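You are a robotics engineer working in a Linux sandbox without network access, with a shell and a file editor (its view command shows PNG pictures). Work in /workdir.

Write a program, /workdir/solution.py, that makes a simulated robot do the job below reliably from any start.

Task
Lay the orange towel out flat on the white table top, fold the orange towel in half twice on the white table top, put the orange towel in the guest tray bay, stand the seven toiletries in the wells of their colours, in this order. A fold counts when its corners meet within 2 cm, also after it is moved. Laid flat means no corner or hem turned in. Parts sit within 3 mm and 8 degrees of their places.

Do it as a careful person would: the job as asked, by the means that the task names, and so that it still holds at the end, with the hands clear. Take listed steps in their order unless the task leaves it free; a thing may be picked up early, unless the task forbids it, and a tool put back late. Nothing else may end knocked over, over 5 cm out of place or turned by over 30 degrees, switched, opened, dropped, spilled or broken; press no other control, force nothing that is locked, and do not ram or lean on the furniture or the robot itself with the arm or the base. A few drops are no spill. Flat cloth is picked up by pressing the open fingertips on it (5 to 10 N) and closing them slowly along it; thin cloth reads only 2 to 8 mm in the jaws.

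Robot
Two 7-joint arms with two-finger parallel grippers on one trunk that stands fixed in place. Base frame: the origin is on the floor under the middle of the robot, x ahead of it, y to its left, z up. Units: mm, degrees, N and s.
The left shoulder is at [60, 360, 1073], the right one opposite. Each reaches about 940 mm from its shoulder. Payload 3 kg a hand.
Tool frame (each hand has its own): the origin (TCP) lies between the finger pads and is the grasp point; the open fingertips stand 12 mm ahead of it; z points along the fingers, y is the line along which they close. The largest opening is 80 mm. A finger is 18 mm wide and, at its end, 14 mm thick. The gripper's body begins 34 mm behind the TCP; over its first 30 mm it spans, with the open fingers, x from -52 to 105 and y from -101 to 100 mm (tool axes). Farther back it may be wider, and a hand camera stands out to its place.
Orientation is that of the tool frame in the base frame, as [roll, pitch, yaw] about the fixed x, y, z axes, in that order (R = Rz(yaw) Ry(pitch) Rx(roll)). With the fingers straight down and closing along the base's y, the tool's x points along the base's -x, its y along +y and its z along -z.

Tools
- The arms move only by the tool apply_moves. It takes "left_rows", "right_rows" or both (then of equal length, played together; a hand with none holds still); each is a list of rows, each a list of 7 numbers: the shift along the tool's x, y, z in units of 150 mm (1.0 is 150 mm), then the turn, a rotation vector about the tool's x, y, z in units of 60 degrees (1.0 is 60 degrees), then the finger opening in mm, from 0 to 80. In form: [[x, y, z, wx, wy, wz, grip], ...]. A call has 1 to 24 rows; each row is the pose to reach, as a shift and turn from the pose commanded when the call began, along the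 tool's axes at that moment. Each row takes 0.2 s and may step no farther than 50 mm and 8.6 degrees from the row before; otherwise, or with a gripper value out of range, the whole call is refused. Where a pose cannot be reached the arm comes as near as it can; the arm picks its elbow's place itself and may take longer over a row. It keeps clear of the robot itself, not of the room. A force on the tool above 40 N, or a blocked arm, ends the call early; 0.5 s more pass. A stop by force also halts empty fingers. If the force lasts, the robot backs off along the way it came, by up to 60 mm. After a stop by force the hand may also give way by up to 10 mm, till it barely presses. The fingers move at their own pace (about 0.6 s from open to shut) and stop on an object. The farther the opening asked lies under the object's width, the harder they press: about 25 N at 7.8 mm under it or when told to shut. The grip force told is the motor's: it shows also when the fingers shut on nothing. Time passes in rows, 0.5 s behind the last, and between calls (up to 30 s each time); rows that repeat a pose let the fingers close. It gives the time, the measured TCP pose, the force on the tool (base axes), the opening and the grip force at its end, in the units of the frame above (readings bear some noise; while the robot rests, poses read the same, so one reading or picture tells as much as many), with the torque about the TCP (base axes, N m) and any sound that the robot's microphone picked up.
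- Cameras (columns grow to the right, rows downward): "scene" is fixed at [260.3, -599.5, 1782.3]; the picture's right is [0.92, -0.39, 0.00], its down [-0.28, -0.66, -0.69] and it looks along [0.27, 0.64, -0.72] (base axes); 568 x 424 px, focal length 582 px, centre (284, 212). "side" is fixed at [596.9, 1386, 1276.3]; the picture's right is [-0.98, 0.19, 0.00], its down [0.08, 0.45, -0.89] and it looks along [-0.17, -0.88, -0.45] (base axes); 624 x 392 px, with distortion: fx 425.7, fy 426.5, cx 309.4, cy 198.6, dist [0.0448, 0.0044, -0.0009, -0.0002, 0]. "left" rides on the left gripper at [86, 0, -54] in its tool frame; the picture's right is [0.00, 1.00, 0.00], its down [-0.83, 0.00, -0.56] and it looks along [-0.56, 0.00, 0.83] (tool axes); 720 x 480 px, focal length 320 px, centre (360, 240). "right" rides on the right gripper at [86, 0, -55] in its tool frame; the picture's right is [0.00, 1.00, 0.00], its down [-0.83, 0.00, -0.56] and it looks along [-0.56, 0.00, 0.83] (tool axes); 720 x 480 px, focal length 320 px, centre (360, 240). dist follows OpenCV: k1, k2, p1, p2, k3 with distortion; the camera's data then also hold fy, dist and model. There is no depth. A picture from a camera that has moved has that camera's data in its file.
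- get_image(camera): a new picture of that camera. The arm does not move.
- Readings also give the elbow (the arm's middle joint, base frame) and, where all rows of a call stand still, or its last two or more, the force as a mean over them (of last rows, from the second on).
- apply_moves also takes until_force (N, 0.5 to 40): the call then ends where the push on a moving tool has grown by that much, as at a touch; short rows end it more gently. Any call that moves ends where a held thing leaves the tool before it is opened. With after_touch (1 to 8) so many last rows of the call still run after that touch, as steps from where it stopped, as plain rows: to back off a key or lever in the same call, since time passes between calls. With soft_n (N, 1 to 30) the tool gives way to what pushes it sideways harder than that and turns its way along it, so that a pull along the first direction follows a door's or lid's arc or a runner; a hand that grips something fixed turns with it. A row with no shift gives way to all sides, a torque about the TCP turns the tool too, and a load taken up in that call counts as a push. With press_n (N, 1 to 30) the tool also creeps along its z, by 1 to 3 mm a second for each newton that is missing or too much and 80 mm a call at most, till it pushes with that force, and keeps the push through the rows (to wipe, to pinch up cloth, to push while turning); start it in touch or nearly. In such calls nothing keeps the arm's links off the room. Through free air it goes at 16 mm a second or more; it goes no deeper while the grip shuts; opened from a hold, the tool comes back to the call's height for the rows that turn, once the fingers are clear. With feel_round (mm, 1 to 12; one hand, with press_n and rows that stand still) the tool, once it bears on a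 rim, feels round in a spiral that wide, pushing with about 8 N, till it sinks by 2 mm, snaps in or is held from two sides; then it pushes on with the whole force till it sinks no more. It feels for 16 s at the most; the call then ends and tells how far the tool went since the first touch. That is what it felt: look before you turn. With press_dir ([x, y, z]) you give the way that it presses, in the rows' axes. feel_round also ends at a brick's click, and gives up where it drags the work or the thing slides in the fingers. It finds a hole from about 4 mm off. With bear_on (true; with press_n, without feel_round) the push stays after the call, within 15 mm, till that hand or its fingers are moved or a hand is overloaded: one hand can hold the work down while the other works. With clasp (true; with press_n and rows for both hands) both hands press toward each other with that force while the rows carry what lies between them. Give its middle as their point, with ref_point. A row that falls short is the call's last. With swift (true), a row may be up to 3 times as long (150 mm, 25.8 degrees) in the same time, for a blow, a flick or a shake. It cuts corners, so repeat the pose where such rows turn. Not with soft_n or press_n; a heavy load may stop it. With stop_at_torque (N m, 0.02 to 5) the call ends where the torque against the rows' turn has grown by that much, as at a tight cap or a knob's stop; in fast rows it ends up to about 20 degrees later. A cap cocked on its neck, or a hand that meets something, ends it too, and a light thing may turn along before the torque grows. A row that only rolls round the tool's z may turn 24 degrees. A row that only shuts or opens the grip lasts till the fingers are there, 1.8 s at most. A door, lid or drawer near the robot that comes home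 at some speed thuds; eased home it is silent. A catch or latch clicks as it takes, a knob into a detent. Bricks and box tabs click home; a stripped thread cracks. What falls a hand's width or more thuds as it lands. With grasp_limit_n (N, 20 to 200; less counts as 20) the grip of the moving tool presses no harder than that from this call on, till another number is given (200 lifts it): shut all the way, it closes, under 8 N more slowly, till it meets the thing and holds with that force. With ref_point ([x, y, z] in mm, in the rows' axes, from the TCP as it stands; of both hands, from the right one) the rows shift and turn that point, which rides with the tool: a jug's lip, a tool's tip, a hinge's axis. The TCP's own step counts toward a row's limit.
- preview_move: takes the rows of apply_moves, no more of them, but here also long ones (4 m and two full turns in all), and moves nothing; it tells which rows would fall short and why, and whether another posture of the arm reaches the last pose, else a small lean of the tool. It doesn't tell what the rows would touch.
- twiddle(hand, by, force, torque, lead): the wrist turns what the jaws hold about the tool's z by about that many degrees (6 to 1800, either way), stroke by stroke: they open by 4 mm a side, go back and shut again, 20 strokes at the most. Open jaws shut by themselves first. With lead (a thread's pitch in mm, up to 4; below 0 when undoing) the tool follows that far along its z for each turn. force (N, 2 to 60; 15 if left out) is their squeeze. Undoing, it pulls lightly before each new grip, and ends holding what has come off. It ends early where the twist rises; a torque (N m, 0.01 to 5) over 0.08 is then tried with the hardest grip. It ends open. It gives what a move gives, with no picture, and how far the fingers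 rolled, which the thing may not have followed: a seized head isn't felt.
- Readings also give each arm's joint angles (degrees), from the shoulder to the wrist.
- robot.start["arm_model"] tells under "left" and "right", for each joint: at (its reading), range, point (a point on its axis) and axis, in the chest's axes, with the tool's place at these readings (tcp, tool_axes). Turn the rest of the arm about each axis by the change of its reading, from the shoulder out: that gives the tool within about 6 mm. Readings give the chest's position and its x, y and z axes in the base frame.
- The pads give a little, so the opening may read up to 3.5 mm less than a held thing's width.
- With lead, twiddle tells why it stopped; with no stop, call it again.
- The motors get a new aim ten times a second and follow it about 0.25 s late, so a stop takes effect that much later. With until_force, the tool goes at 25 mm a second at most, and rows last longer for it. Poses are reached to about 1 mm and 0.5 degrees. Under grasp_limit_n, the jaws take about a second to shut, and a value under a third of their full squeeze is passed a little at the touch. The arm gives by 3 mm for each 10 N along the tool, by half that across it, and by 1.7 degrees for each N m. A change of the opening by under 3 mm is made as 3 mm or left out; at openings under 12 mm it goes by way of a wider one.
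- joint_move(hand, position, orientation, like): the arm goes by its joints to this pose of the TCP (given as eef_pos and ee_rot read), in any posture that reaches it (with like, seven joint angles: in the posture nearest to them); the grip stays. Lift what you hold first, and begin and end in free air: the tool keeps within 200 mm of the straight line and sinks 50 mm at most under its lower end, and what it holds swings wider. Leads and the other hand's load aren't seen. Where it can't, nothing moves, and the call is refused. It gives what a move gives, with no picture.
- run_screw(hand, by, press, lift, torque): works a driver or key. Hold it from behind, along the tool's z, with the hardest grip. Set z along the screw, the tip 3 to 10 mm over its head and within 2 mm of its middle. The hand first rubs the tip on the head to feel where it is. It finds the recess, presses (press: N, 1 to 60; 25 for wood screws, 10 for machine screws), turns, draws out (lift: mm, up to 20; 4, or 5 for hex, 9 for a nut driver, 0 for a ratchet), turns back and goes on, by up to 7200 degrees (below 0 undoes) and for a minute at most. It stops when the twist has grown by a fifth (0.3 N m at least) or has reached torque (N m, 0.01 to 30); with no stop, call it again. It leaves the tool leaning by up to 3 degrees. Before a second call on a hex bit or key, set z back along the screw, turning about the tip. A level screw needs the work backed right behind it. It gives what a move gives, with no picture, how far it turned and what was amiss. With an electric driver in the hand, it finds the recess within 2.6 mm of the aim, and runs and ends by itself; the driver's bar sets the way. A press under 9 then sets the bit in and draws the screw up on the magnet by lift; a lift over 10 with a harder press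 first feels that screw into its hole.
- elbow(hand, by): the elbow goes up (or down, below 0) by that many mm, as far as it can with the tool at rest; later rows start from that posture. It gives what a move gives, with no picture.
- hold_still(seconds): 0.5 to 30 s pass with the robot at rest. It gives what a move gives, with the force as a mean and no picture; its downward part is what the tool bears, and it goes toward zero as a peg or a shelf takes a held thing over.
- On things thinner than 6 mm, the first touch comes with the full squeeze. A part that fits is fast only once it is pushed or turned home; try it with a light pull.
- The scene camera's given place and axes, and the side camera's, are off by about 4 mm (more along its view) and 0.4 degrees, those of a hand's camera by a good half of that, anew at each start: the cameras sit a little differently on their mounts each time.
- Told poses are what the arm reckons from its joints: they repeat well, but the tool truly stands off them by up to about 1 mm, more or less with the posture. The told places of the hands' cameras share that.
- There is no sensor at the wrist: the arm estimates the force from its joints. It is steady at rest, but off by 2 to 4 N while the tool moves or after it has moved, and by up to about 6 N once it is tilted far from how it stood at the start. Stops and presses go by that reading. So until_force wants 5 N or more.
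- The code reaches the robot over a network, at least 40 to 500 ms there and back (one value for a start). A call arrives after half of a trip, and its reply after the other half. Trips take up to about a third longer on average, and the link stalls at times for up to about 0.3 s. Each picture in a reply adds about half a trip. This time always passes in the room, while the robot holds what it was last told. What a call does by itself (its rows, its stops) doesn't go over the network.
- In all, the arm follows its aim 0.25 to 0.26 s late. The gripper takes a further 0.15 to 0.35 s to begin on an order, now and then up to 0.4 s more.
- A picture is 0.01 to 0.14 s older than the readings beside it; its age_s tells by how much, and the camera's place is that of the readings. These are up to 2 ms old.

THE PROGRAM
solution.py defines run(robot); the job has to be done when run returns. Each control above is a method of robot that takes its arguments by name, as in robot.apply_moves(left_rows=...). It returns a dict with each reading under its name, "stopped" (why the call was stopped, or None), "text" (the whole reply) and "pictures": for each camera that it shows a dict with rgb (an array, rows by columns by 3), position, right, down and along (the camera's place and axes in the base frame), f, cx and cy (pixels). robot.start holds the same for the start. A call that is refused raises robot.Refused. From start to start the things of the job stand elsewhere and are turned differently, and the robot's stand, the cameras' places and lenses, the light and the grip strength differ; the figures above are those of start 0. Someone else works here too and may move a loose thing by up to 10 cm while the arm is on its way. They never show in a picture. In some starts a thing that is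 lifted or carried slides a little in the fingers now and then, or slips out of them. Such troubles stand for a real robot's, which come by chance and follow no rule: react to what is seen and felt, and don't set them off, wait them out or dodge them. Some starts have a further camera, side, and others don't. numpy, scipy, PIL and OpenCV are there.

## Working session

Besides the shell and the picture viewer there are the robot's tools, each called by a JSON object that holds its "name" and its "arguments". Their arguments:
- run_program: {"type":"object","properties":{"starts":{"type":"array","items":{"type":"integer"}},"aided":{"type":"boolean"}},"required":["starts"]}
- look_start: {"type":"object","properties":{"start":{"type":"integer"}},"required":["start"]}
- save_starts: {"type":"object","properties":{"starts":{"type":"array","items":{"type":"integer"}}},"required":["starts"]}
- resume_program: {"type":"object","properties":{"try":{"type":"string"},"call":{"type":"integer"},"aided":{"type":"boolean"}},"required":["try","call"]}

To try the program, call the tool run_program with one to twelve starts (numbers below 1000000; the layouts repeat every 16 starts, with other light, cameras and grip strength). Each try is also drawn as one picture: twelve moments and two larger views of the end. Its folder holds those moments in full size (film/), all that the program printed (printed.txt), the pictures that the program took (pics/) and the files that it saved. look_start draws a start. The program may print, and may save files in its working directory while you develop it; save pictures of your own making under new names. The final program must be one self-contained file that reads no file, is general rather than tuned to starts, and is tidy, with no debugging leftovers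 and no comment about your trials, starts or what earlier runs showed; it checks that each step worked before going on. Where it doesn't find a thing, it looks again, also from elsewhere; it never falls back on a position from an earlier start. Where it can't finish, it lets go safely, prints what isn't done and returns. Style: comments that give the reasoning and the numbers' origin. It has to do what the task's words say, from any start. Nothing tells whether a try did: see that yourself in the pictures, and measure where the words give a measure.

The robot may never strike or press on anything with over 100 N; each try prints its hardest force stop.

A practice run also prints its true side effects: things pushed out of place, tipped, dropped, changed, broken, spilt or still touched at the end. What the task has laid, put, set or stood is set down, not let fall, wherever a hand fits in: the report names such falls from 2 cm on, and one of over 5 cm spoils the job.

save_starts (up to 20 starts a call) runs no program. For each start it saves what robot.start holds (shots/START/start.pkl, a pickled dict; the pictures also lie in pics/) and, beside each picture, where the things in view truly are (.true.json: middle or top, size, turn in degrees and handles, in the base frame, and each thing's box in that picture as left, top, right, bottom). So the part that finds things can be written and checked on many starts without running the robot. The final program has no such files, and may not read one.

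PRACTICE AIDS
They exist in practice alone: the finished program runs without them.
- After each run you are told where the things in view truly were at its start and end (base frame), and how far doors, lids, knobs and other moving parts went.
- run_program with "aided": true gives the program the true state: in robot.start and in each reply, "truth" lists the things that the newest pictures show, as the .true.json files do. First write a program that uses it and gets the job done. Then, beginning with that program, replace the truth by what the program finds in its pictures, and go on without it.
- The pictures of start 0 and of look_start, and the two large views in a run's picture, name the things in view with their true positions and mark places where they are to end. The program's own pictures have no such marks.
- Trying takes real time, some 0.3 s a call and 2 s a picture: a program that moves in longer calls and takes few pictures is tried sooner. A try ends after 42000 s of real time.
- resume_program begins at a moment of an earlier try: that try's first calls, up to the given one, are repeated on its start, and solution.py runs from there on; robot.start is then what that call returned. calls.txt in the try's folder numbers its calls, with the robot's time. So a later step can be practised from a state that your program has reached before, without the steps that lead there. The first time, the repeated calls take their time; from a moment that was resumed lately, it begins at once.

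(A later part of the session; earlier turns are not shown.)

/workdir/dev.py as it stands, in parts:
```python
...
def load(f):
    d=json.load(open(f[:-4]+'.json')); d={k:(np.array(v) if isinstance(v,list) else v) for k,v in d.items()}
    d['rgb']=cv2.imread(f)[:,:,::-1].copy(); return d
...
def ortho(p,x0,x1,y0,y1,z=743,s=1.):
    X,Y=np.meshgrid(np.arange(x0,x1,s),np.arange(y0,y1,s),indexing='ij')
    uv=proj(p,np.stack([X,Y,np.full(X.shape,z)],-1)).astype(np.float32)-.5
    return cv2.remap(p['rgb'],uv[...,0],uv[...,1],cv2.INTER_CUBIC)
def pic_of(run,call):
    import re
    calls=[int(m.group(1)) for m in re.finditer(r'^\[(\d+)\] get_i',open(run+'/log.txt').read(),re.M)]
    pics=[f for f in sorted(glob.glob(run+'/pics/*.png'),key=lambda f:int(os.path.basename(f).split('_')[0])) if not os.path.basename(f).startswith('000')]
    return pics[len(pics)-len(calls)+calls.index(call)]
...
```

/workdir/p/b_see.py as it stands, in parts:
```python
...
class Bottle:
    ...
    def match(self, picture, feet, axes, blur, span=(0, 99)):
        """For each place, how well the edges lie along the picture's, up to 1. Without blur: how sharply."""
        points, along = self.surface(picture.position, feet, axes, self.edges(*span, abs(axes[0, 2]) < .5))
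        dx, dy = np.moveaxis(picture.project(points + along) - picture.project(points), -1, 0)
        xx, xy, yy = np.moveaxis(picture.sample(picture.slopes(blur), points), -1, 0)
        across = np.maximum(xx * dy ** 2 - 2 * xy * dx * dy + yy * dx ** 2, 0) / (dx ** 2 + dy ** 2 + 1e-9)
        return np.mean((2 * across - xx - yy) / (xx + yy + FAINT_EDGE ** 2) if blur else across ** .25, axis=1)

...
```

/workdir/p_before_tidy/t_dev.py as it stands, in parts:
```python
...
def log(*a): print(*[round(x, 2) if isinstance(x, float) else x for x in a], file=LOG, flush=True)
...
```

{"name": "run_program", "arguments": {"starts": [112,113,114,115,116,117,123,124,126,127], "aided": true}}

```text
start 112: the program ran to its end; ended at 1342 s after 566 calls; force stops 0; side effects: none; picture: runs/059_start112/film.png
truly, at the start (base frame, mm): orange towel middle [484.0, 465.0, 763.0], its own corners [[431.0, 429.0, 743.0], [515.0, 356.0, 743.0], [553.0, 605.0, 744.0], [407.0, 439.0, 764.0]], 25% lying open; white table top top [565.0, 340.0, 740.0], turned -90.0 degrees; guest tray bay top [440.0, 82.0, 746.0], turned -90.0 degrees; green shampoo miniature middle [745.0, 290.0, 782.0], turned -40.0 degrees; yellow conditioner miniature middle [667.0, 104.0, 782.0], turned -113.0 degrees; blue shower gel miniature middle [776.0, 357.0, 777.0], turned -121.0 degrees; pink body lotion miniature middle [739.0, -56.0, 777.0], turned 66.0 degrees; purple bath foam miniature middle [757.0, 182.0, 785.0], turned 69.0 degrees; white hand wash miniature middle [750.0, 7.0, 779.0], turned 64.0 degrees; red face cream pot middle [652.0, -20.0, 765.0], turned -83.0 degrees; bamboo guest tray middle [440.0, 50.0, 753.0], turned -90.0 degrees; hand towel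 middle [832.0, 294.0, 965.0], its own corners [[837.0, 154.0, 828.0], [844.0, 434.0, 835.0], [824.0, 426.0, 853.0], [824.0, 156.0, 859.0]], 8% lying open
truly, at the end (base frame, mm): orange towel middle [437.0, 86.0, 758.0], its own corners [[555.0, 148.0, 755.0], [552.0, 157.0, 751.0], [554.0, 142.0, 770.0], [563.0, 141.0, 758.0]], 27% lying open; white table top top [565.0, 340.0, 740.0], turned -90.0 degrees; guest tray bay top [440.0, 82.0, 746.0], turned -90.0 degrees; green shampoo miniature middle [574.0, -68.0, 788.0], turned 170.0 degrees; yellow conditioner miniature middle [531.0, -67.0, 788.0], turned -114.0 degrees; blue shower gel miniature middle [484.0, -68.0, 783.0], turned -80.0 degrees; pink body lotion miniature middle [440.0, -68.0, 783.0], turned -24.0 degrees; purple bath foam miniature middle [396.0, -68.0, 790.0], turned 19.0 degrees; white hand wash miniature middle [350.0, -67.0, 785.0], turned 53.0 degrees; red face cream pot middle [305.0, -68.0, 771.0], turned 66.0 degrees
Starting the towel over, since a layer slipped from the fingers.
Starting the towel over, since the towel could not be laid flat.
Starting the towel over, since the towel could not be laid flat.
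Starting the towel over, since the towel could not be laid flat.
Starting the towel over, since the towel could not be laid flat.
Not done: the towel is not lying folded in the bay.

start 113: the program ran to its end; ended at 1225 s after 487 calls; force stops 1, the hardest at 40 N; side effects: none; picture: runs/059_start113/film.png
truly, at the start (base frame, mm): orange towel middle [577.0, 56.0, 762.0], its own corners [[526.0, 19.0, 743.0], [616.0, -50.0, 744.0], [628.0, 205.0, 744.0], [507.0, 12.0, 760.0]], 25% lying open; white table top top [665.0, -60.0, 740.0], turned -90.0 degrees; guest tray bay top [540.0, -318.0, 746.0], turned -90.0 degrees; green shampoo miniature middle [824.0, -285.0, 782.0], turned -127.0 degrees; yellow conditioner miniature middle [835.0, -74.0, 782.0], turned 84.0 degrees; blue shower gel miniature middle [728.0, -164.0, 777.0], turned 76.0 degrees; pink body lotion miniature middle [848.0, -455.0, 777.0], turned 170.0 degrees; purple bath foam miniature middle [841.0, -349.0, 785.0], turned -29.0 degrees; white hand wash miniature middle [888.0, -296.0, 779.0], turned -32.0 degrees; red face cream pot middle [749.0, -223.0, 765.0], turned 104.0 degrees; bamboo guest tray middle [540.0, -350.0, 753.0], turned -90.0 degrees
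truly, at the end (base frame, mm): orange towel middle [539.0, -308.0, 758.0], its own corners [[660.0, -266.0, 772.0], [670.0, -269.0, 760.0], [665.0, -259.0, 755.0], [663.0, -243.0, 750.0]], 27% lying open; white table top top [665.0, -60.0, 740.0], turned -90.0 degrees; guest tray bay top [540.0, -318.0, 746.0], turned -90.0 degrees; green shampoo miniature middle [676.0, -468.0, 788.0], turned -57.0 degrees; yellow conditioner miniature middle [629.0, -467.0, 788.0], turned 43.0 degrees; blue shower gel miniature middle [585.0, -467.0, 783.0], turned 106.0 degrees; pink body lotion miniature middle [540.0, -467.0, 783.0], turned 140.0 degrees; purple bath foam miniature middle [495.0, -467.0, 790.0], turned 11.0 degrees; white hand wash miniature middle [451.0, -467.0, 785.0], turned -4.0 degrees; red face cream pot middle [405.0, -467.0, 771.0], turned 120.0 degrees; folded pyjama top middle [587.0, 693.0, 771.0], turned -89.0 degrees; folded pyjama top middle [590.0, 698.0, 750.0], turned -91.0 degrees
Starting the towel over, since a layer slipped from the fingers.

start 114: the program ran to its end; ended at 556 s after 254 calls; force stops 0; side effects: none; picture: runs/059_start114/film.png
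truly, at the start (base frame, mm): orange towel middle [484.0, 142.0, 763.0], its own corners [[437.0, 98.0, 743.0], [525.0, 34.0, 745.0], [534.0, 290.0, 744.0], [413.0, 103.0, 769.0]], 25% lying open; white table top top [565.0, 40.0, 740.0], turned -90.0 degrees; guest tray bay top [440.0, -218.0, 746.0], turned -90.0 degrees; green shampoo miniature middle [712.0, 6.0, 782.0], turned -133.0 degrees; yellow conditioner miniature middle [801.0, -187.0, 782.0], turned 49.0 degrees; blue shower gel miniature middle [690.0, -220.0, 777.0], turned 156.0 degrees; pink body lotion miniature middle [605.0, -490.0, 777.0], turned 99.0 degrees; purple bath foam miniature middle [830.0, -397.0, 785.0], turned -3.0 degrees; white hand wash miniature middle [547.0, -37.0, 779.0], turned -98.0 degrees; red face cream pot middle [719.0, -88.0, 765.0], turned -111.0 degrees; hand towel middle [832.0, -6.0, 965.0], its own corners [[837.0, -146.0, 828.0], [844.0, 134.0, 835.0], [824.0, 126.0, 853.0], [824.0, -144.0, 859.0]], 8% lying open; bamboo guest tray middle [440.0, -250.0, 753.0], turned -90.0 degrees
truly, at the end (base frame, mm): orange towel middle [437.0, -216.0, 759.0], its own corners [[556.0, -154.0, 755.0], [551.0, -146.0, 749.0], [556.0, -157.0, 769.0], [560.0, -158.0, 760.0]], 26% lying open; white table top top [565.0, 40.0, 740.0], turned -90.0 degrees; guest tray bay top [440.0, -218.0, 746.0], turned -90.0 degrees; green shampoo miniature middle [575.0, -368.0, 788.0], turned -134.0 degrees; yellow conditioner miniature middle [530.0, -368.0, 788.0], turned 59.0 degrees; blue shower gel miniature middle [484.0, -368.0, 783.0], turned -164.0 degrees; pink body lotion miniature middle [440.0, -368.0, 783.0], turned 99.0 degrees; purple bath foam miniature middle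 [395.0, -368.0, 790.0], turned 48.0 degrees; white hand wash miniature middle [349.0, -368.0, 785.0], turned -78.0 degrees; red face cream pot middle [305.0, -367.0, 771.0], turned 119.0 degrees; folded pyjama top middle [487.0, 793.0, 771.0], turned -89.0 degrees; folded pyjama top middle [490.0, 797.0, 750.0], turned -91.0 degrees

start 115: the program ran to its end; ended at 524 s after 240 calls; force stops 0; side effects: none; picture: runs/059_start115/film.png
truly, at the start (base frame, mm): orange towel middle [516.0, 137.0, 760.0], its own corners [[472.0, 92.0, 743.0], [566.0, 33.0, 743.0], [570.0, 287.0, 744.0], [370.0, 145.0, 743.0]], 28% lying open; white table top top [665.0, -60.0, 740.0], turned -90.0 degrees; guest tray bay top [540.0, -318.0, 746.0], turned -90.0 degrees; green shampoo miniature middle [726.0, -159.0, 782.0], turned -86.0 degrees; yellow conditioner miniature middle [851.0, -420.0, 782.0], turned 165.0 degrees; blue shower gel miniature middle [803.0, -509.0, 777.0], turned 176.0 degrees; pink body lotion miniature middle [779.0, -267.0, 777.0], turned 24.0 degrees; purple bath foam miniature middle [597.0, -134.0, 785.0], turned -25.0 degrees; white hand wash miniature middle [806.0, 4.0, 779.0], turned 126.0 degrees; red face cream pot middle [760.0, -108.0, 765.0], turned -13.0 degrees; bamboo guest tray middle [540.0, -350.0, 753.0], turned -90.0 degrees
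truly, at the end (base frame, mm): orange towel middle [536.0, -317.0, 759.0], its own corners [[658.0, -264.0, 755.0], [659.0, -249.0, 749.0], [655.0, -259.0, 768.0], [655.0, -262.0, 762.0]], 26% lying open; white table top top [665.0, -60.0, 740.0], turned -90.0 degrees; guest tray bay top [540.0, -318.0, 746.0], turned -90.0 degrees; green shampoo miniature middle [675.0, -468.0, 788.0], turned -97.0 degrees; yellow conditioner miniature middle [630.0, -468.0, 788.0], turned -155.0 degrees; blue shower gel miniature middle [585.0, -469.0, 783.0], turned -153.0 degrees; pink body lotion miniature middle [540.0, -468.0, 783.0], turned 34.0 degrees; purple bath foam miniature middle [495.0, -467.0, 790.0], turned -26.0 degrees; white hand wash miniature middle [450.0, -468.0, 785.0], turned 121.0 degrees; red face cream pot middle [405.0, -468.0, 771.0], turned -23.0 degrees; folded pyjama top middle [587.0, 693.0, 771.0], turned -89.0 degrees; folded pyjama top middle [590.0, 697.0, 750.0], turned -91.0 degrees

start 116: the program ran to its end; ended at 715 s after 336 calls; force stops 0; side effects: none; picture: runs/059_start116/film.png
truly, at the start (base frame, mm): orange towel middle [546.0, 115.0, 761.0], its own corners [[492.0, 69.0, 743.0], [594.0, 17.0, 743.0], [601.0, 267.0, 744.0], [427.0, 85.0, 743.0]], 27% lying open; white table top top [615.0, -10.0, 740.0], turned -90.0 degrees; guest tray bay top [490.0, -268.0, 746.0], turned -90.0 degrees; green shampoo miniature middle [695.0, -14.0, 782.0], turned -179.0 degrees; yellow conditioner miniature middle [671.0, -111.0, 782.0], turned 55.0 degrees; blue shower gel miniature middle [787.0, -310.0, 777.0], turned 160.0 degrees; pink body lotion miniature middle [589.0, -523.0, 777.0],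 turned 6.0 degrees; purple bath foam miniature middle [720.0, 46.0, 785.0], turned 2.0 degrees; white hand wash miniature middle [787.0, 59.0, 779.0], turned -153.0 degrees; red face cream pot middle [775.0, -203.0, 765.0], turned -80.0 degrees; bamboo guest tray middle [490.0, -300.0, 753.0], turned -90.0 degrees; hand towel middle [882.0, -56.0, 965.0], its own corners [[887.0, -196.0, 828.0], [894.0, 85.0, 835.0], [874.0, 77.0, 853.0], [874.0, -194.0, 859.0]], 8% lying open
truly, at the end (base frame, mm): orange towel middle [487.0, -270.0, 759.0], its own corners [[608.0, -219.0, 756.0], [614.0, -218.0, 749.0], [608.0, -213.0, 771.0], [617.0, -220.0, 762.0]], 26% lying open; white table top top [615.0, -10.0, 740.0], turned -90.0 degrees; guest tray bay top [490.0, -268.0, 746.0], turned -90.0 degrees; green shampoo miniature middle [626.0, -418.0, 788.0], turned -77.0 degrees; yellow conditioner miniature middle [580.0, -417.0, 788.0], turned 15.0 degrees; blue shower gel miniature middle [535.0, -418.0, 783.0], turned 160.0 degrees; pink body lotion miniature middle [490.0, -417.0, 783.0], turned 6.0 degrees; purple bath foam miniature middle [445.0, -418.0, 790.0], turned -80.0 degrees; white hand wash miniature middle [399.0, -418.0, 785.0], turned -3.0 degrees; red face cream pot middle [355.0, -418.0, 771.0], turned 40.0 degrees; folded pyjama top middle [537.0, 743.0, 771.0], turned -89.0 degrees; folded pyjama top middle [540.0, 748.0, 750.0], turned -91.0 degrees

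start 117: the program ran to its end; ended at 681 s after 297 calls; force stops 0; side effects: none; picture: runs/059_start117/film.png
truly, at the start (base frame, mm): orange towel middle [497.0, 103.0, 764.0], its own corners [[428.0, 78.0, 743.0], [514.0, -4.0, 743.0], [567.0, 233.0, 743.0], [391.0, 96.0, 743.0]], 24% lying open; white table top top [565.0, 40.0, 740.0], turned -90.0 degrees; guest tray bay top [440.0, -218.0, 746.0], turned -90.0 degrees; green shampoo miniature middle [753.0, -338.0, 782.0], turned -30.0 degrees; yellow conditioner miniature middle [803.0, -104.0, 782.0], turned -153.0 degrees; blue shower gel miniature middle [732.0, 40.0, 777.0], turned 66.0 degrees; pink body lotion miniature middle [702.0, -223.0, 777.0], turned -153.0 degrees; purple bath foam miniature middle [773.0, -182.0, 785.0], turned -51.0 degrees; white hand wash miniature middle [596.0, -59.0, 779.0], turned -47.0 degrees; red face cream pot middle [818.0, -257.0, 765.0], turned 159.0 degrees; bamboo guest tray middle [440.0, -250.0, 753.0], turned -90.0 degrees; hand towel middle [832.0, -6.0, 965.0], its own corners [[837.0, -146.0, 828.0], [844.0, 135.0, 835.0], [824.0, 127.0, 853.0], [824.0, -144.0, 859.0]], 8% lying open
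truly, at the end (base frame, mm): orange towel middle [443.0, -217.0, 758.0], its own corners [[562.0, -149.0, 755.0], [557.0, -144.0, 749.0], [556.0, -154.0, 770.0], [564.0, -153.0, 760.0]], 26% lying open; white table top top [565.0, 40.0, 740.0], turned -90.0 degrees; guest tray bay top [440.0, -218.0, 746.0], turned -90.0 degrees; green shampoo miniature middle [575.0, -368.0, 788.0], turned 0.0 degrees; yellow conditioner miniature middle [530.0, -367.0, 788.0], turned -143.0 degrees; blue shower gel miniature middle [485.0, -368.0, 783.0], turned 106.0 degrees; pink body lotion miniature middle [440.0, -368.0, 783.0], turned -163.0 degrees; purple bath foam miniature middle [394.0, -367.0, 790.0], turned -22.0 degrees; white hand wash miniature middle [351.0, -368.0, 785.0], turned -26.0 degrees; red face cream pot middle [305.0, -368.0, 771.0], turned -81.0 degrees; folded pyjama top middle [487.0, 793.0, 771.0], turned -89.0 degrees; folded pyjama top middle [490.0, 798.0, 750.0], turned -91.0 degrees

start 123: the program ran to its end; ended at 834 s after 360 calls; force stops 0; side effects: none; picture: runs/059_start123/film.png
truly, at the start (base frame, mm): orange towel middle [479.0, 156.0, 759.0], its own corners [[443.0, 102.0, 743.0], [538.0, 50.0, 747.0], [512.0, 309.0, 744.0], [312.0, 180.0, 744.0]], 33% lying open; white table top top [615.0, -60.0, 740.0], turned -90.0 degrees; guest tray bay top [490.0, -318.0, 746.0], turned -90.0 degrees; green shampoo miniature middle [599.0, -561.0, 782.0], turned 118.0 degrees; yellow conditioner miniature middle [744.0, -356.0, 782.0], turned 34.0 degrees; blue shower gel miniature middle [877.0, -425.0, 777.0], turned 70.0 degrees; pink body lotion miniature middle [846.0, -256.0, 777.0], turned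 -168.0 degrees; purple bath foam miniature middle [680.0, -150.0, 785.0], turned -50.0 degrees; white hand wash miniature middle [732.0, 16.0, 779.0], turned -22.0 degrees; red face cream pot middle [699.0, -80.0, 765.0], turned 75.0 degrees
truly, at the end (base frame, mm): orange towel middle [498.0, -318.0, 760.0], its own corners [[627.0, -264.0, 749.0], [623.0, -265.0, 755.0], [620.0, -270.0, 762.0], [619.0, -262.0, 771.0]], 26% lying open; white table top top [615.0, -60.0, 740.0], turned -90.0 degrees; guest tray bay top [490.0, -318.0, 746.0], turned -90.0 degrees; green shampoo miniature middle [625.0, -468.0, 788.0], turned -172.0 degrees; yellow conditioner miniature middle [580.0, -467.0, 788.0], turned 35.0 degrees; blue shower gel miniature middle [535.0, -467.0, 783.0], turned 61.0 degrees; pink body lotion miniature middle [491.0, -468.0, 783.0], turned -178.0 degrees; purple bath foam miniature middle [446.0, -468.0, 790.0], turned -89.0 degrees; white hand wash miniature middle [400.0, -467.0, 785.0], turned 18.0 degrees; red face cream pot middle [355.0, -469.0, 771.0], turned 175.0 degrees; folded pyjama top middle [537.0, 693.0, 771.0], turned -89.0 degrees; folded pyjama top middle [540.0, 697.0, 750.0], turned -91.0 degrees; bamboo guest tray middle [490.0, -350.0, 753.0], turned -90.0 degrees
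Starting the towel over, since a layer slipped from the fingers.

start 124: the program ran to its end; ended at 1090 s after 465 calls; force stops 0; side effects: none; picture: runs/059_start124/film.png
truly, at the start (base frame, mm): orange towel middle [539.0, 75.0, 762.0], its own corners [[493.0, 35.0, 743.0], [581.0, -29.0, 745.0], [590.0, 216.0, 744.0], [442.0, 21.0, 763.0]], 25% lying open; white table top top [665.0, -60.0, 740.0], turned -90.0 degrees; guest tray bay top [540.0, -318.0, 746.0], turned -90.0 degrees; green shampoo miniature middle [674.0, -573.0, 782.0], turned 14.0 degrees; yellow conditioner miniature middle [757.0, -154.0, 782.0], turned 55.0 degrees; blue shower gel miniature middle [686.0, -147.0, 777.0], turned -107.0 degrees; pink body lotion miniature middle [743.0, -497.0, 777.0], turned 142.0 degrees; purple bath foam miniature middle [905.0, -315.0, 785.0], turned 106.0 degrees; white hand wash miniature middle [944.0, -400.0, 779.0], turned -50.0 degrees; red face cream pot middle [791.0, -253.0, 765.0], turned -125.0 degrees; hand towel middle [932.0, -105.0, 965.0], its own corners [[937.0, -246.0, 828.0], [944.0, 35.0, 835.0], [924.0, 27.0, 853.0], [924.0, -244.0, 859.0]], 8% lying open
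truly, at the end (base frame, mm): orange towel middle [538.0, -314.0, 759.0], its own corners [[658.0, -255.0, 762.0], [658.0, -259.0, 767.0], [651.0, -235.0, 749.0], [659.0, -250.0, 757.0]], 26% lying open; white table top top [665.0, -60.0, 740.0], turned -90.0 degrees; guest tray bay top [540.0, -318.0, 746.0], turned -90.0 degrees; green shampoo miniature middle [676.0, -468.0, 788.0], turned 64.0 degrees; yellow conditioner miniature middle [630.0, -467.0, 788.0], turned 55.0 degrees; blue shower gel miniature middle [585.0, -467.0, 783.0], turned -148.0 degrees; pink body lotion miniature middle [541.0, -467.0, 783.0], turned 143.0 degrees; purple bath foam miniature middle [496.0, -468.0, 790.0], turned 36.0 degrees; white hand wash miniature middle [449.0, -468.0, 785.0], turned 31.0 degrees; red face cream pot middle [405.0, -467.0, 771.0], turned -103.0 degrees; folded pyjama top middle [587.0, 693.0, 771.0], turned -89.0 degrees; folded pyjama top middle [590.0, 698.0, 750.0], turned -91.0 degrees
Starting the towel over, since a layer slipped from the fingers.

start 126: the program ran to its end; ended at 1116 s after 470 calls; force stops 0; side effects: none; picture: runs/059_start126/film.png
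truly, at the start (base frame, mm): orange towel middle [461.0, 124.0, 762.0], its own corners [[398.0, 102.0, 743.0], [449.0, 6.0, 746.0], [574.0, 244.0, 744.0], [373.0, 146.0, 753.0]], 26% lying open; white table top top [565.0, -10.0, 740.0], turned -90.0 degrees; guest tray bay top [440.0, -268.0, 746.0], turned -90.0 degrees; green shampoo miniature middle [760.0, -66.0, 782.0], turned 88.0 degrees; yellow conditioner miniature middle [741.0, -126.0, 782.0], turned 91.0 degrees; blue shower gel miniature middle [643.0, -218.0, 777.0], turned 143.0 degrees; pink body lotion miniature middle [821.0, -288.0, 777.0], turned 35.0 degrees; purple bath foam miniature middle [754.0, -478.0, 785.0], turned 65.0 degrees; white hand wash miniature middle [696.0, -399.0, 779.0], turned -58.0 degrees; red face cream pot middle [679.0, -484.0, 765.0], turned 37.0 degrees; hand towel middle [832.0, -56.0, 965.0], its own corners [[837.0, -196.0, 828.0], [844.0, 84.0, 835.0], [824.0, 76.0, 853.0], [824.0, -194.0, 859.0]], 8% lying open; bamboo guest tray middle [440.0, -300.0, 753.0], turned -90.0 degrees
truly, at the end (base frame, mm): orange towel middle [438.0, -272.0, 760.0], its own corners [[556.0, -217.0, 755.0], [562.0, -218.0, 749.0], [558.0, -213.0, 770.0], [567.0, -225.0, 758.0]], 26% lying open; white table top top [565.0, -10.0, 740.0], turned -90.0 degrees; guest tray bay top [440.0, -268.0, 746.0], turned -90.0 degrees; green shampoo miniature middle [576.0, -418.0, 788.0], turned -132.0 degrees; yellow conditioner miniature middle [530.0, -418.0, 788.0], turned 31.0 degrees; blue shower gel miniature middle [485.0, -418.0, 783.0], turned 134.0 degrees; pink body lotion miniature middle [441.0, -418.0, 783.0], turned 27.0 degrees; purple bath foam miniature middle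 [396.0, -419.0, 790.0], turned -155.0 degrees; white hand wash miniature middle [350.0, -418.0, 785.0], turned -112.0 degrees; red face cream pot middle [304.0, -417.0, 771.0], turned 79.0 degrees; folded pyjama top middle [487.0, 743.0, 771.0], turned -89.0 degrees; folded pyjama top middle [490.0, 747.0, 750.0], turned -91.0 degrees
Starting the towel over, since a layer slipped from the fingers.

start 127: the program ran to its end; ended at 1065 s after 448 calls; force stops 0; side effects: none; picture: runs/059_start127/film.png
truly, at the start (base frame, mm): orange towel middle [579.0, 184.0, 762.0], its own corners [[517.0, 164.0, 743.0], [573.0, 72.0, 743.0], [686.0, 301.0, 744.0], [466.0, 198.0, 757.0]], 27% lying open; white table top top [615.0, 90.0, 740.0], turned -90.0 degrees; guest tray bay top [490.0, -168.0, 746.0], turned -90.0 degrees; green shampoo miniature middle [721.0, 183.0, 782.0], turned -132.0 degrees; yellow conditioner miniature middle [785.0, -152.0, 782.0], turned -107.0 degrees; blue shower gel miniature middle [856.0, -142.0, 777.0], turned -179.0 degrees; pink body lotion miniature middle [711.0, -226.0, 777.0], turned 49.0 degrees; purple bath foam miniature middle [829.0, -368.0, 785.0], turned -43.0 degrees; white hand wash miniature middle [773.0, 50.0, 779.0], turned 143.0 degrees; red face cream pot middle [699.0, 54.0, 765.0], turned 82.0 degrees; hand towel middle [882.0, 44.0, 965.0], its own corners [[887.0, -96.0, 828.0], [894.0, 185.0, 835.0], [874.0, 177.0, 853.0], [874.0, -94.0, 859.0]], 8% lying open; bamboo guest tray middle [490.0, -200.0, 753.0], turned -90.0 degrees
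truly, at the end (base frame, mm): orange towel middle [490.0, -169.0, 760.0], its own corners [[614.0, -118.0, 771.0], [617.0, -121.0, 761.0], [616.0, -121.0, 755.0], [617.0, -121.0, 749.0]], 26% lying open; white table top top [615.0, 90.0, 740.0], turned -90.0 degrees; guest tray bay top [490.0, -168.0, 746.0], turned -90.0 degrees; green shampoo miniature middle [626.0, -317.0, 788.0], turned 48.0 degrees; yellow conditioner miniature middle [580.0, -318.0, 788.0], turned -92.0 degrees; blue shower gel miniature middle [536.0, -318.0, 783.0], turned -168.0 degrees; pink body lotion miniature middle [490.0, -317.0, 783.0], turned 49.0 degrees; purple bath foam miniature middle [444.0, -318.0, 790.0], turned -80.0 degrees; white hand wash miniature middle [401.0, -319.0, 785.0], turned 99.0 degrees; red face cream pot middle [355.0, -317.0, 771.0], turned 82.0 degrees; folded pyjama top middle [537.0, 843.0, 771.0], turned -89.0 degrees; folded pyjama top middle [540.0, 848.0, 750.0], turned -91.0 degrees
```

```bash
cd /workdir; python3 st.py 059 | cut -c1-200
```

```text
059/112 flat@91 f1@113 R(+0 +2) L(+3 -11) | fold2@129 (+2 -2)(-5 +5)(-10 -3) =12 | bay@146 (+3 +9)(+11 +16)(+2 +15) =19 | fail@221 (+3 +9)(+11 +16)(+2 +15) =19 gap 12.2 19.7
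      / a layer slipped from the fingers / the arm fell short of its aim / the arm fell short of its aim / the arm fell short of its aim / the arm fell short of its aim / the arm fell short of its aim
059/113 flat@191 f1@209 R(+8 +2) L(+7 -10) | fold2@225 (+11 -2)(+8 +3)(+5 -7) =11 | bay@238 (+10 +9)(+5 +20)(+3 +9) =21 gap 12.2 4.6
059/113 flat@326 f1@344 R(+0 +1) L(+1 -12) | fold2@363 (+2 +0)(-4 +6)(-3 -4) =10 | bay@378 (-16 +2)(-26 +7)(-23 -3) =27 gap 12.8 11.6
      / the kite shows no second corner / a layer slipped from the fingers / the kite shows no second corner
059/114 flat@72 f1@94 R(-3 +1) L(+5 -12) | fold2@110 (+1 +0)(-2 +2)(-5 -3) =7 | bay@126 (-8 +5)(-12 +9)(-11 +5) =15 gap 13.1 11.3
059/115 flat@74 f1@92 R(-6 +7) L(+3 -16) | fold2@108 (-1 -7)(-2 -6)(-6 -7) =9 | bay@123 (-15 -1)(-13 -4)(-10 -4) =15 gap 13.6 19.6
      / the fingers missed the towel / a bottle slipped in the fingers
059/116 flat@58 f1@76 R(-6 +9) L(-1 -12) | fold2@92 (+1 -7)(-1 +0)(+4 -8) =9 | bay@109 (-1 -6)(-2 +3)(+5 -6) =11 gap 13.9 19.8
      / a bottle slipped in the fingers / a bottle slipped in the fingers / a bottle slipped in the fingers / a bottle slipped in the fingers
059/117 flat@68 f1@86 R(+0 -1) L(+4 -10) | fold2@102 (+2 +1)(-3 +5)(-8 -4) =11 | bay@117 (-5 +5)(-9 +7)(-10 -1) =11 gap 14.2 19.8
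      / a bottle slipped in the fingers / no clear way to grasp the yellow bottle
059/123 flat@78 f1@99 R(+1 +7) L(-3 -17) | fold2@115 (+1 -6)(-1 -7)(+3 -6) =7 | bay@128 (-17 +0)(-19 -2)(-8 -2) =19 gap 12.2 4.3
059/123 flat@190 f1@214 R(+4 +7) L(-3 -16) | fold2@230 (+5 -6)(+2 -7)(+4 -8) =9 | bay@245 (-1 -4)(-6 -7)(+2 -8) =9 gap 11.9 10.9
      / a layer slipped from the fingers
059/124 flat@112 f1@130 R(-1 -4) L(+2 -12) | fold2@146 (+1 +4)(-2 +9)(-4 +0) =9 | bay@159 (+3 +8)(+1 +16)(+4 +8) =16 gap 12.2 4.5
059/124 flat@265 f1@283 R(-4 -2) L(+11 -10) | fold2@299 (+0 +2)(-3 -2)(-10 +0) =10 | bay@317 (-15 +8)(-20 +7)(-24 +7) =25 gap 14.3 12.6
      / a layer slipped from the fingers
059/126 flat@80 f1@98 R(+0 +1) L(+0 -14) | fold2@114 (+2 -1)(-3 +6)(-1 -1) =9 | bay@127 (+17 +6)(+11 +15)(+18 +9) =20 gap 11.5 4.1
059/126 flat@278 f1@296 R(-5 +5) L(+0 -16) | fold2@312 (+0 -6)(-4 +0)(+0 -7) =8 | bay@330 (+1 -6)(-7 +5)(+5 -4) =15 gap 12.9 0.0
      / a layer slipped from the fingers / a bottle slipped in the fingers
059/127 flat@117 f1@138 R(-2 +4) L(+1 -13) | fold2@154 (+1 -3)(+1 -3)(+0 -5) =5 | bay@170 (+0 -1)(+0 +0)(+3 -3) =4 gap 14.9 0.0
      / a bottle slipped in the fingers / the purple bottle is not where it was
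```

```bash
cd /workdir && cat > cg.py <<'EOF'
import sys,re,glob
# gaps and stops through each carry
for run in sys.argv[1:]:
  for d in sorted(glob.glob(f'runs/{run}_start*')):
    txt=open(d+'/log.txt').read()
    for m in re.finditer(r'^RESULT fold2.*?^RESULT (bay|fail)[^\n]*',txt,re.M|re.S):
        o=[]
        for l in m[0].split('\n'):
            g=re.match(r'\[(\d+)\] apply.* R \[ *(\S+) +(\S+) +(\S+?) *\] .*F \[(.*?)\] gap (\S+) \[.*?\] ?(.*)',l)
            if g and float(g[6])<20: o.append(f"{g[6]}"+('*'+g[7][4:6].strip() if 'left the' in g[7] else '!' if g[7] else ''))
        print(d[5:].replace('_start','/'),re.search(r'fold2 (\d+)',m[0])[1],' '.join(o),'=',re.search(r'RESULT (?:bay|fail) \d+ 0 (\d+)',m[0])[1])
EOF
python3 cg.py 054 057 059
```

```text
054/101 88 12.5 12.2 11.4 11.0 11.0 = 8
054/81 108 12.9 12.2 11.6 11.6 11.6 = 14
054/82 114 10.1 9.4 9.0 9.0 9.0 = 44
054/82 256 11.5 11.5 11.2 11.2 11.2 = 13
054/86 95 12.5 11.5 11.3 11.3 11.3 = 11
054/87 101 19.9*16 12.7 12.0 11.2 11.2 11.2 11.2 = 8
054/88 134 13.0 12.2 11.8 11.8 11.5 11.5 = 13
054/90 111 14.5 12.8 12.1 12.1 12.1 = 12
054/91 106 12.5 11.6 11.0 11.0 11.0 = 9
057/102 114 13.0 12.2 11.5 11.5 11.5 = 10
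057/103 103 13.0 11.8 11.5 11.5 11.5 = 13
057/104 125 13.2 12.3 11.9 11.9 11.9 = 16
057/105 111 14.0 12.6 12.0 12.0 12.0 = 12
057/106 112 11.9 10.4 10.1 10.1 10.1 = 15
057/106 218 13.3 12.6 11.9 11.9 11.9 11.9 = 10
057/107 112 13.0 12.2 11.5 11.4 11.4 = 13
057/108 100 12.5 11.6 11.0 11.0 11.0 11.0 = 12
057/109 145 12.6 12.0 11.7 11.4 11.4 = 10
057/110 117 14.8 12.9 12.5 12.2 12.2 = 7
057/111 127 9.6 8.8 8.8 8.8 8.8 = 229
057/111 274 12.0 11.2 10.8 10.8 10.8 = 11
059/112 129 12.2 11.0 10.4 10.4 10.4 = 19
059/113 225 12.2 11.2 10.7 10.6 10.6 = 21
059/113 363 12.8 12.1 11.6 11.6 11.6 = 27
059/114 110 13.1 12.2 11.5 11.3 11.3 = 15
059/115 108 13.6 12.8 12.0 12.0 12.0 = 15
059/116 92 13.9 12.3 11.7 11.7 11.7 11.7 = 11
059/117 102 14.2 12.5 11.9 11.9 11.9 = 11
059/123 115 12.2 11.2 10.6 10.6 10.6 = 19
059/123 230 11.9 11.6 11.2 10.9 10.9 = 9
059/124 146 12.2 10.8 10.5 10.5 10.8 = 16
059/124 299 14.3 13.3 12.6 12.6 12.6 = 25
059/126 114 11.5 10.0 9.6 9.6 9.6 = 20
059/126 312 12.9 12.6 11.8 11.5 11.5 = 15
059/127 154 14.9 13.9 13.2 13.2 13.2 = 4
```

```bash
cd /workdir && cat > bayv.py <<'EOF'
# bayv.py out run/start[:k]... : the corner end of the towel in the bay, from the last look of the carry
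import sys,re,json,cv2,numpy as np
from dev import *
ims=[]
for a in sys.argv[2:]:
    a,_,k=a.partition(':'); d='runs/'+a.replace('/','_start'); txt=open(d+'/log.txt').read()
    m=list(re.finditer(r'^RESULT bay (\d+) 0 (\d+) (.*)',txt,re.M))[int(k or -1)]
    calls=[int(x) for x in re.findall(r'^\[(\d+)\] get_i',txt,re.M)]
    c=min(calls,key=lambda c:abs(c-int(m[1])-.1)); K=np.array(json.loads(m[3]),float); p=load(pic_of(d,c)); c0=K.mean(0)
    im=ortho(p,c0[0]-270,c0[0]+50,c0[1]-170,c0[1]+70,757,.75)[...,::-1].copy()
    for q in K: cv2.circle(im,(int((q[1]-c0[1]+170)/.75),int((q[0]-c0[0]+270)/.75)),2,(255,0,255),-1)
    cv2.putText(im,a+' '+m[2],(5,20),0,.6,(0,0,0),2); ims.append(im[:426,:320])
while len(ims)%4: ims.append(ims[0]*0)
cv2.imwrite(sys.argv[1],np.vstack([np.hstack(ims[i:i+4]) for i in range(0,len(ims),4)]))
EOF
python3 bayv.py /tmp/v.png 059/113 059/124 059/114 059/115 059/112:0 059/126:0 059/123:0 059/127
```

```text
(no output)
```

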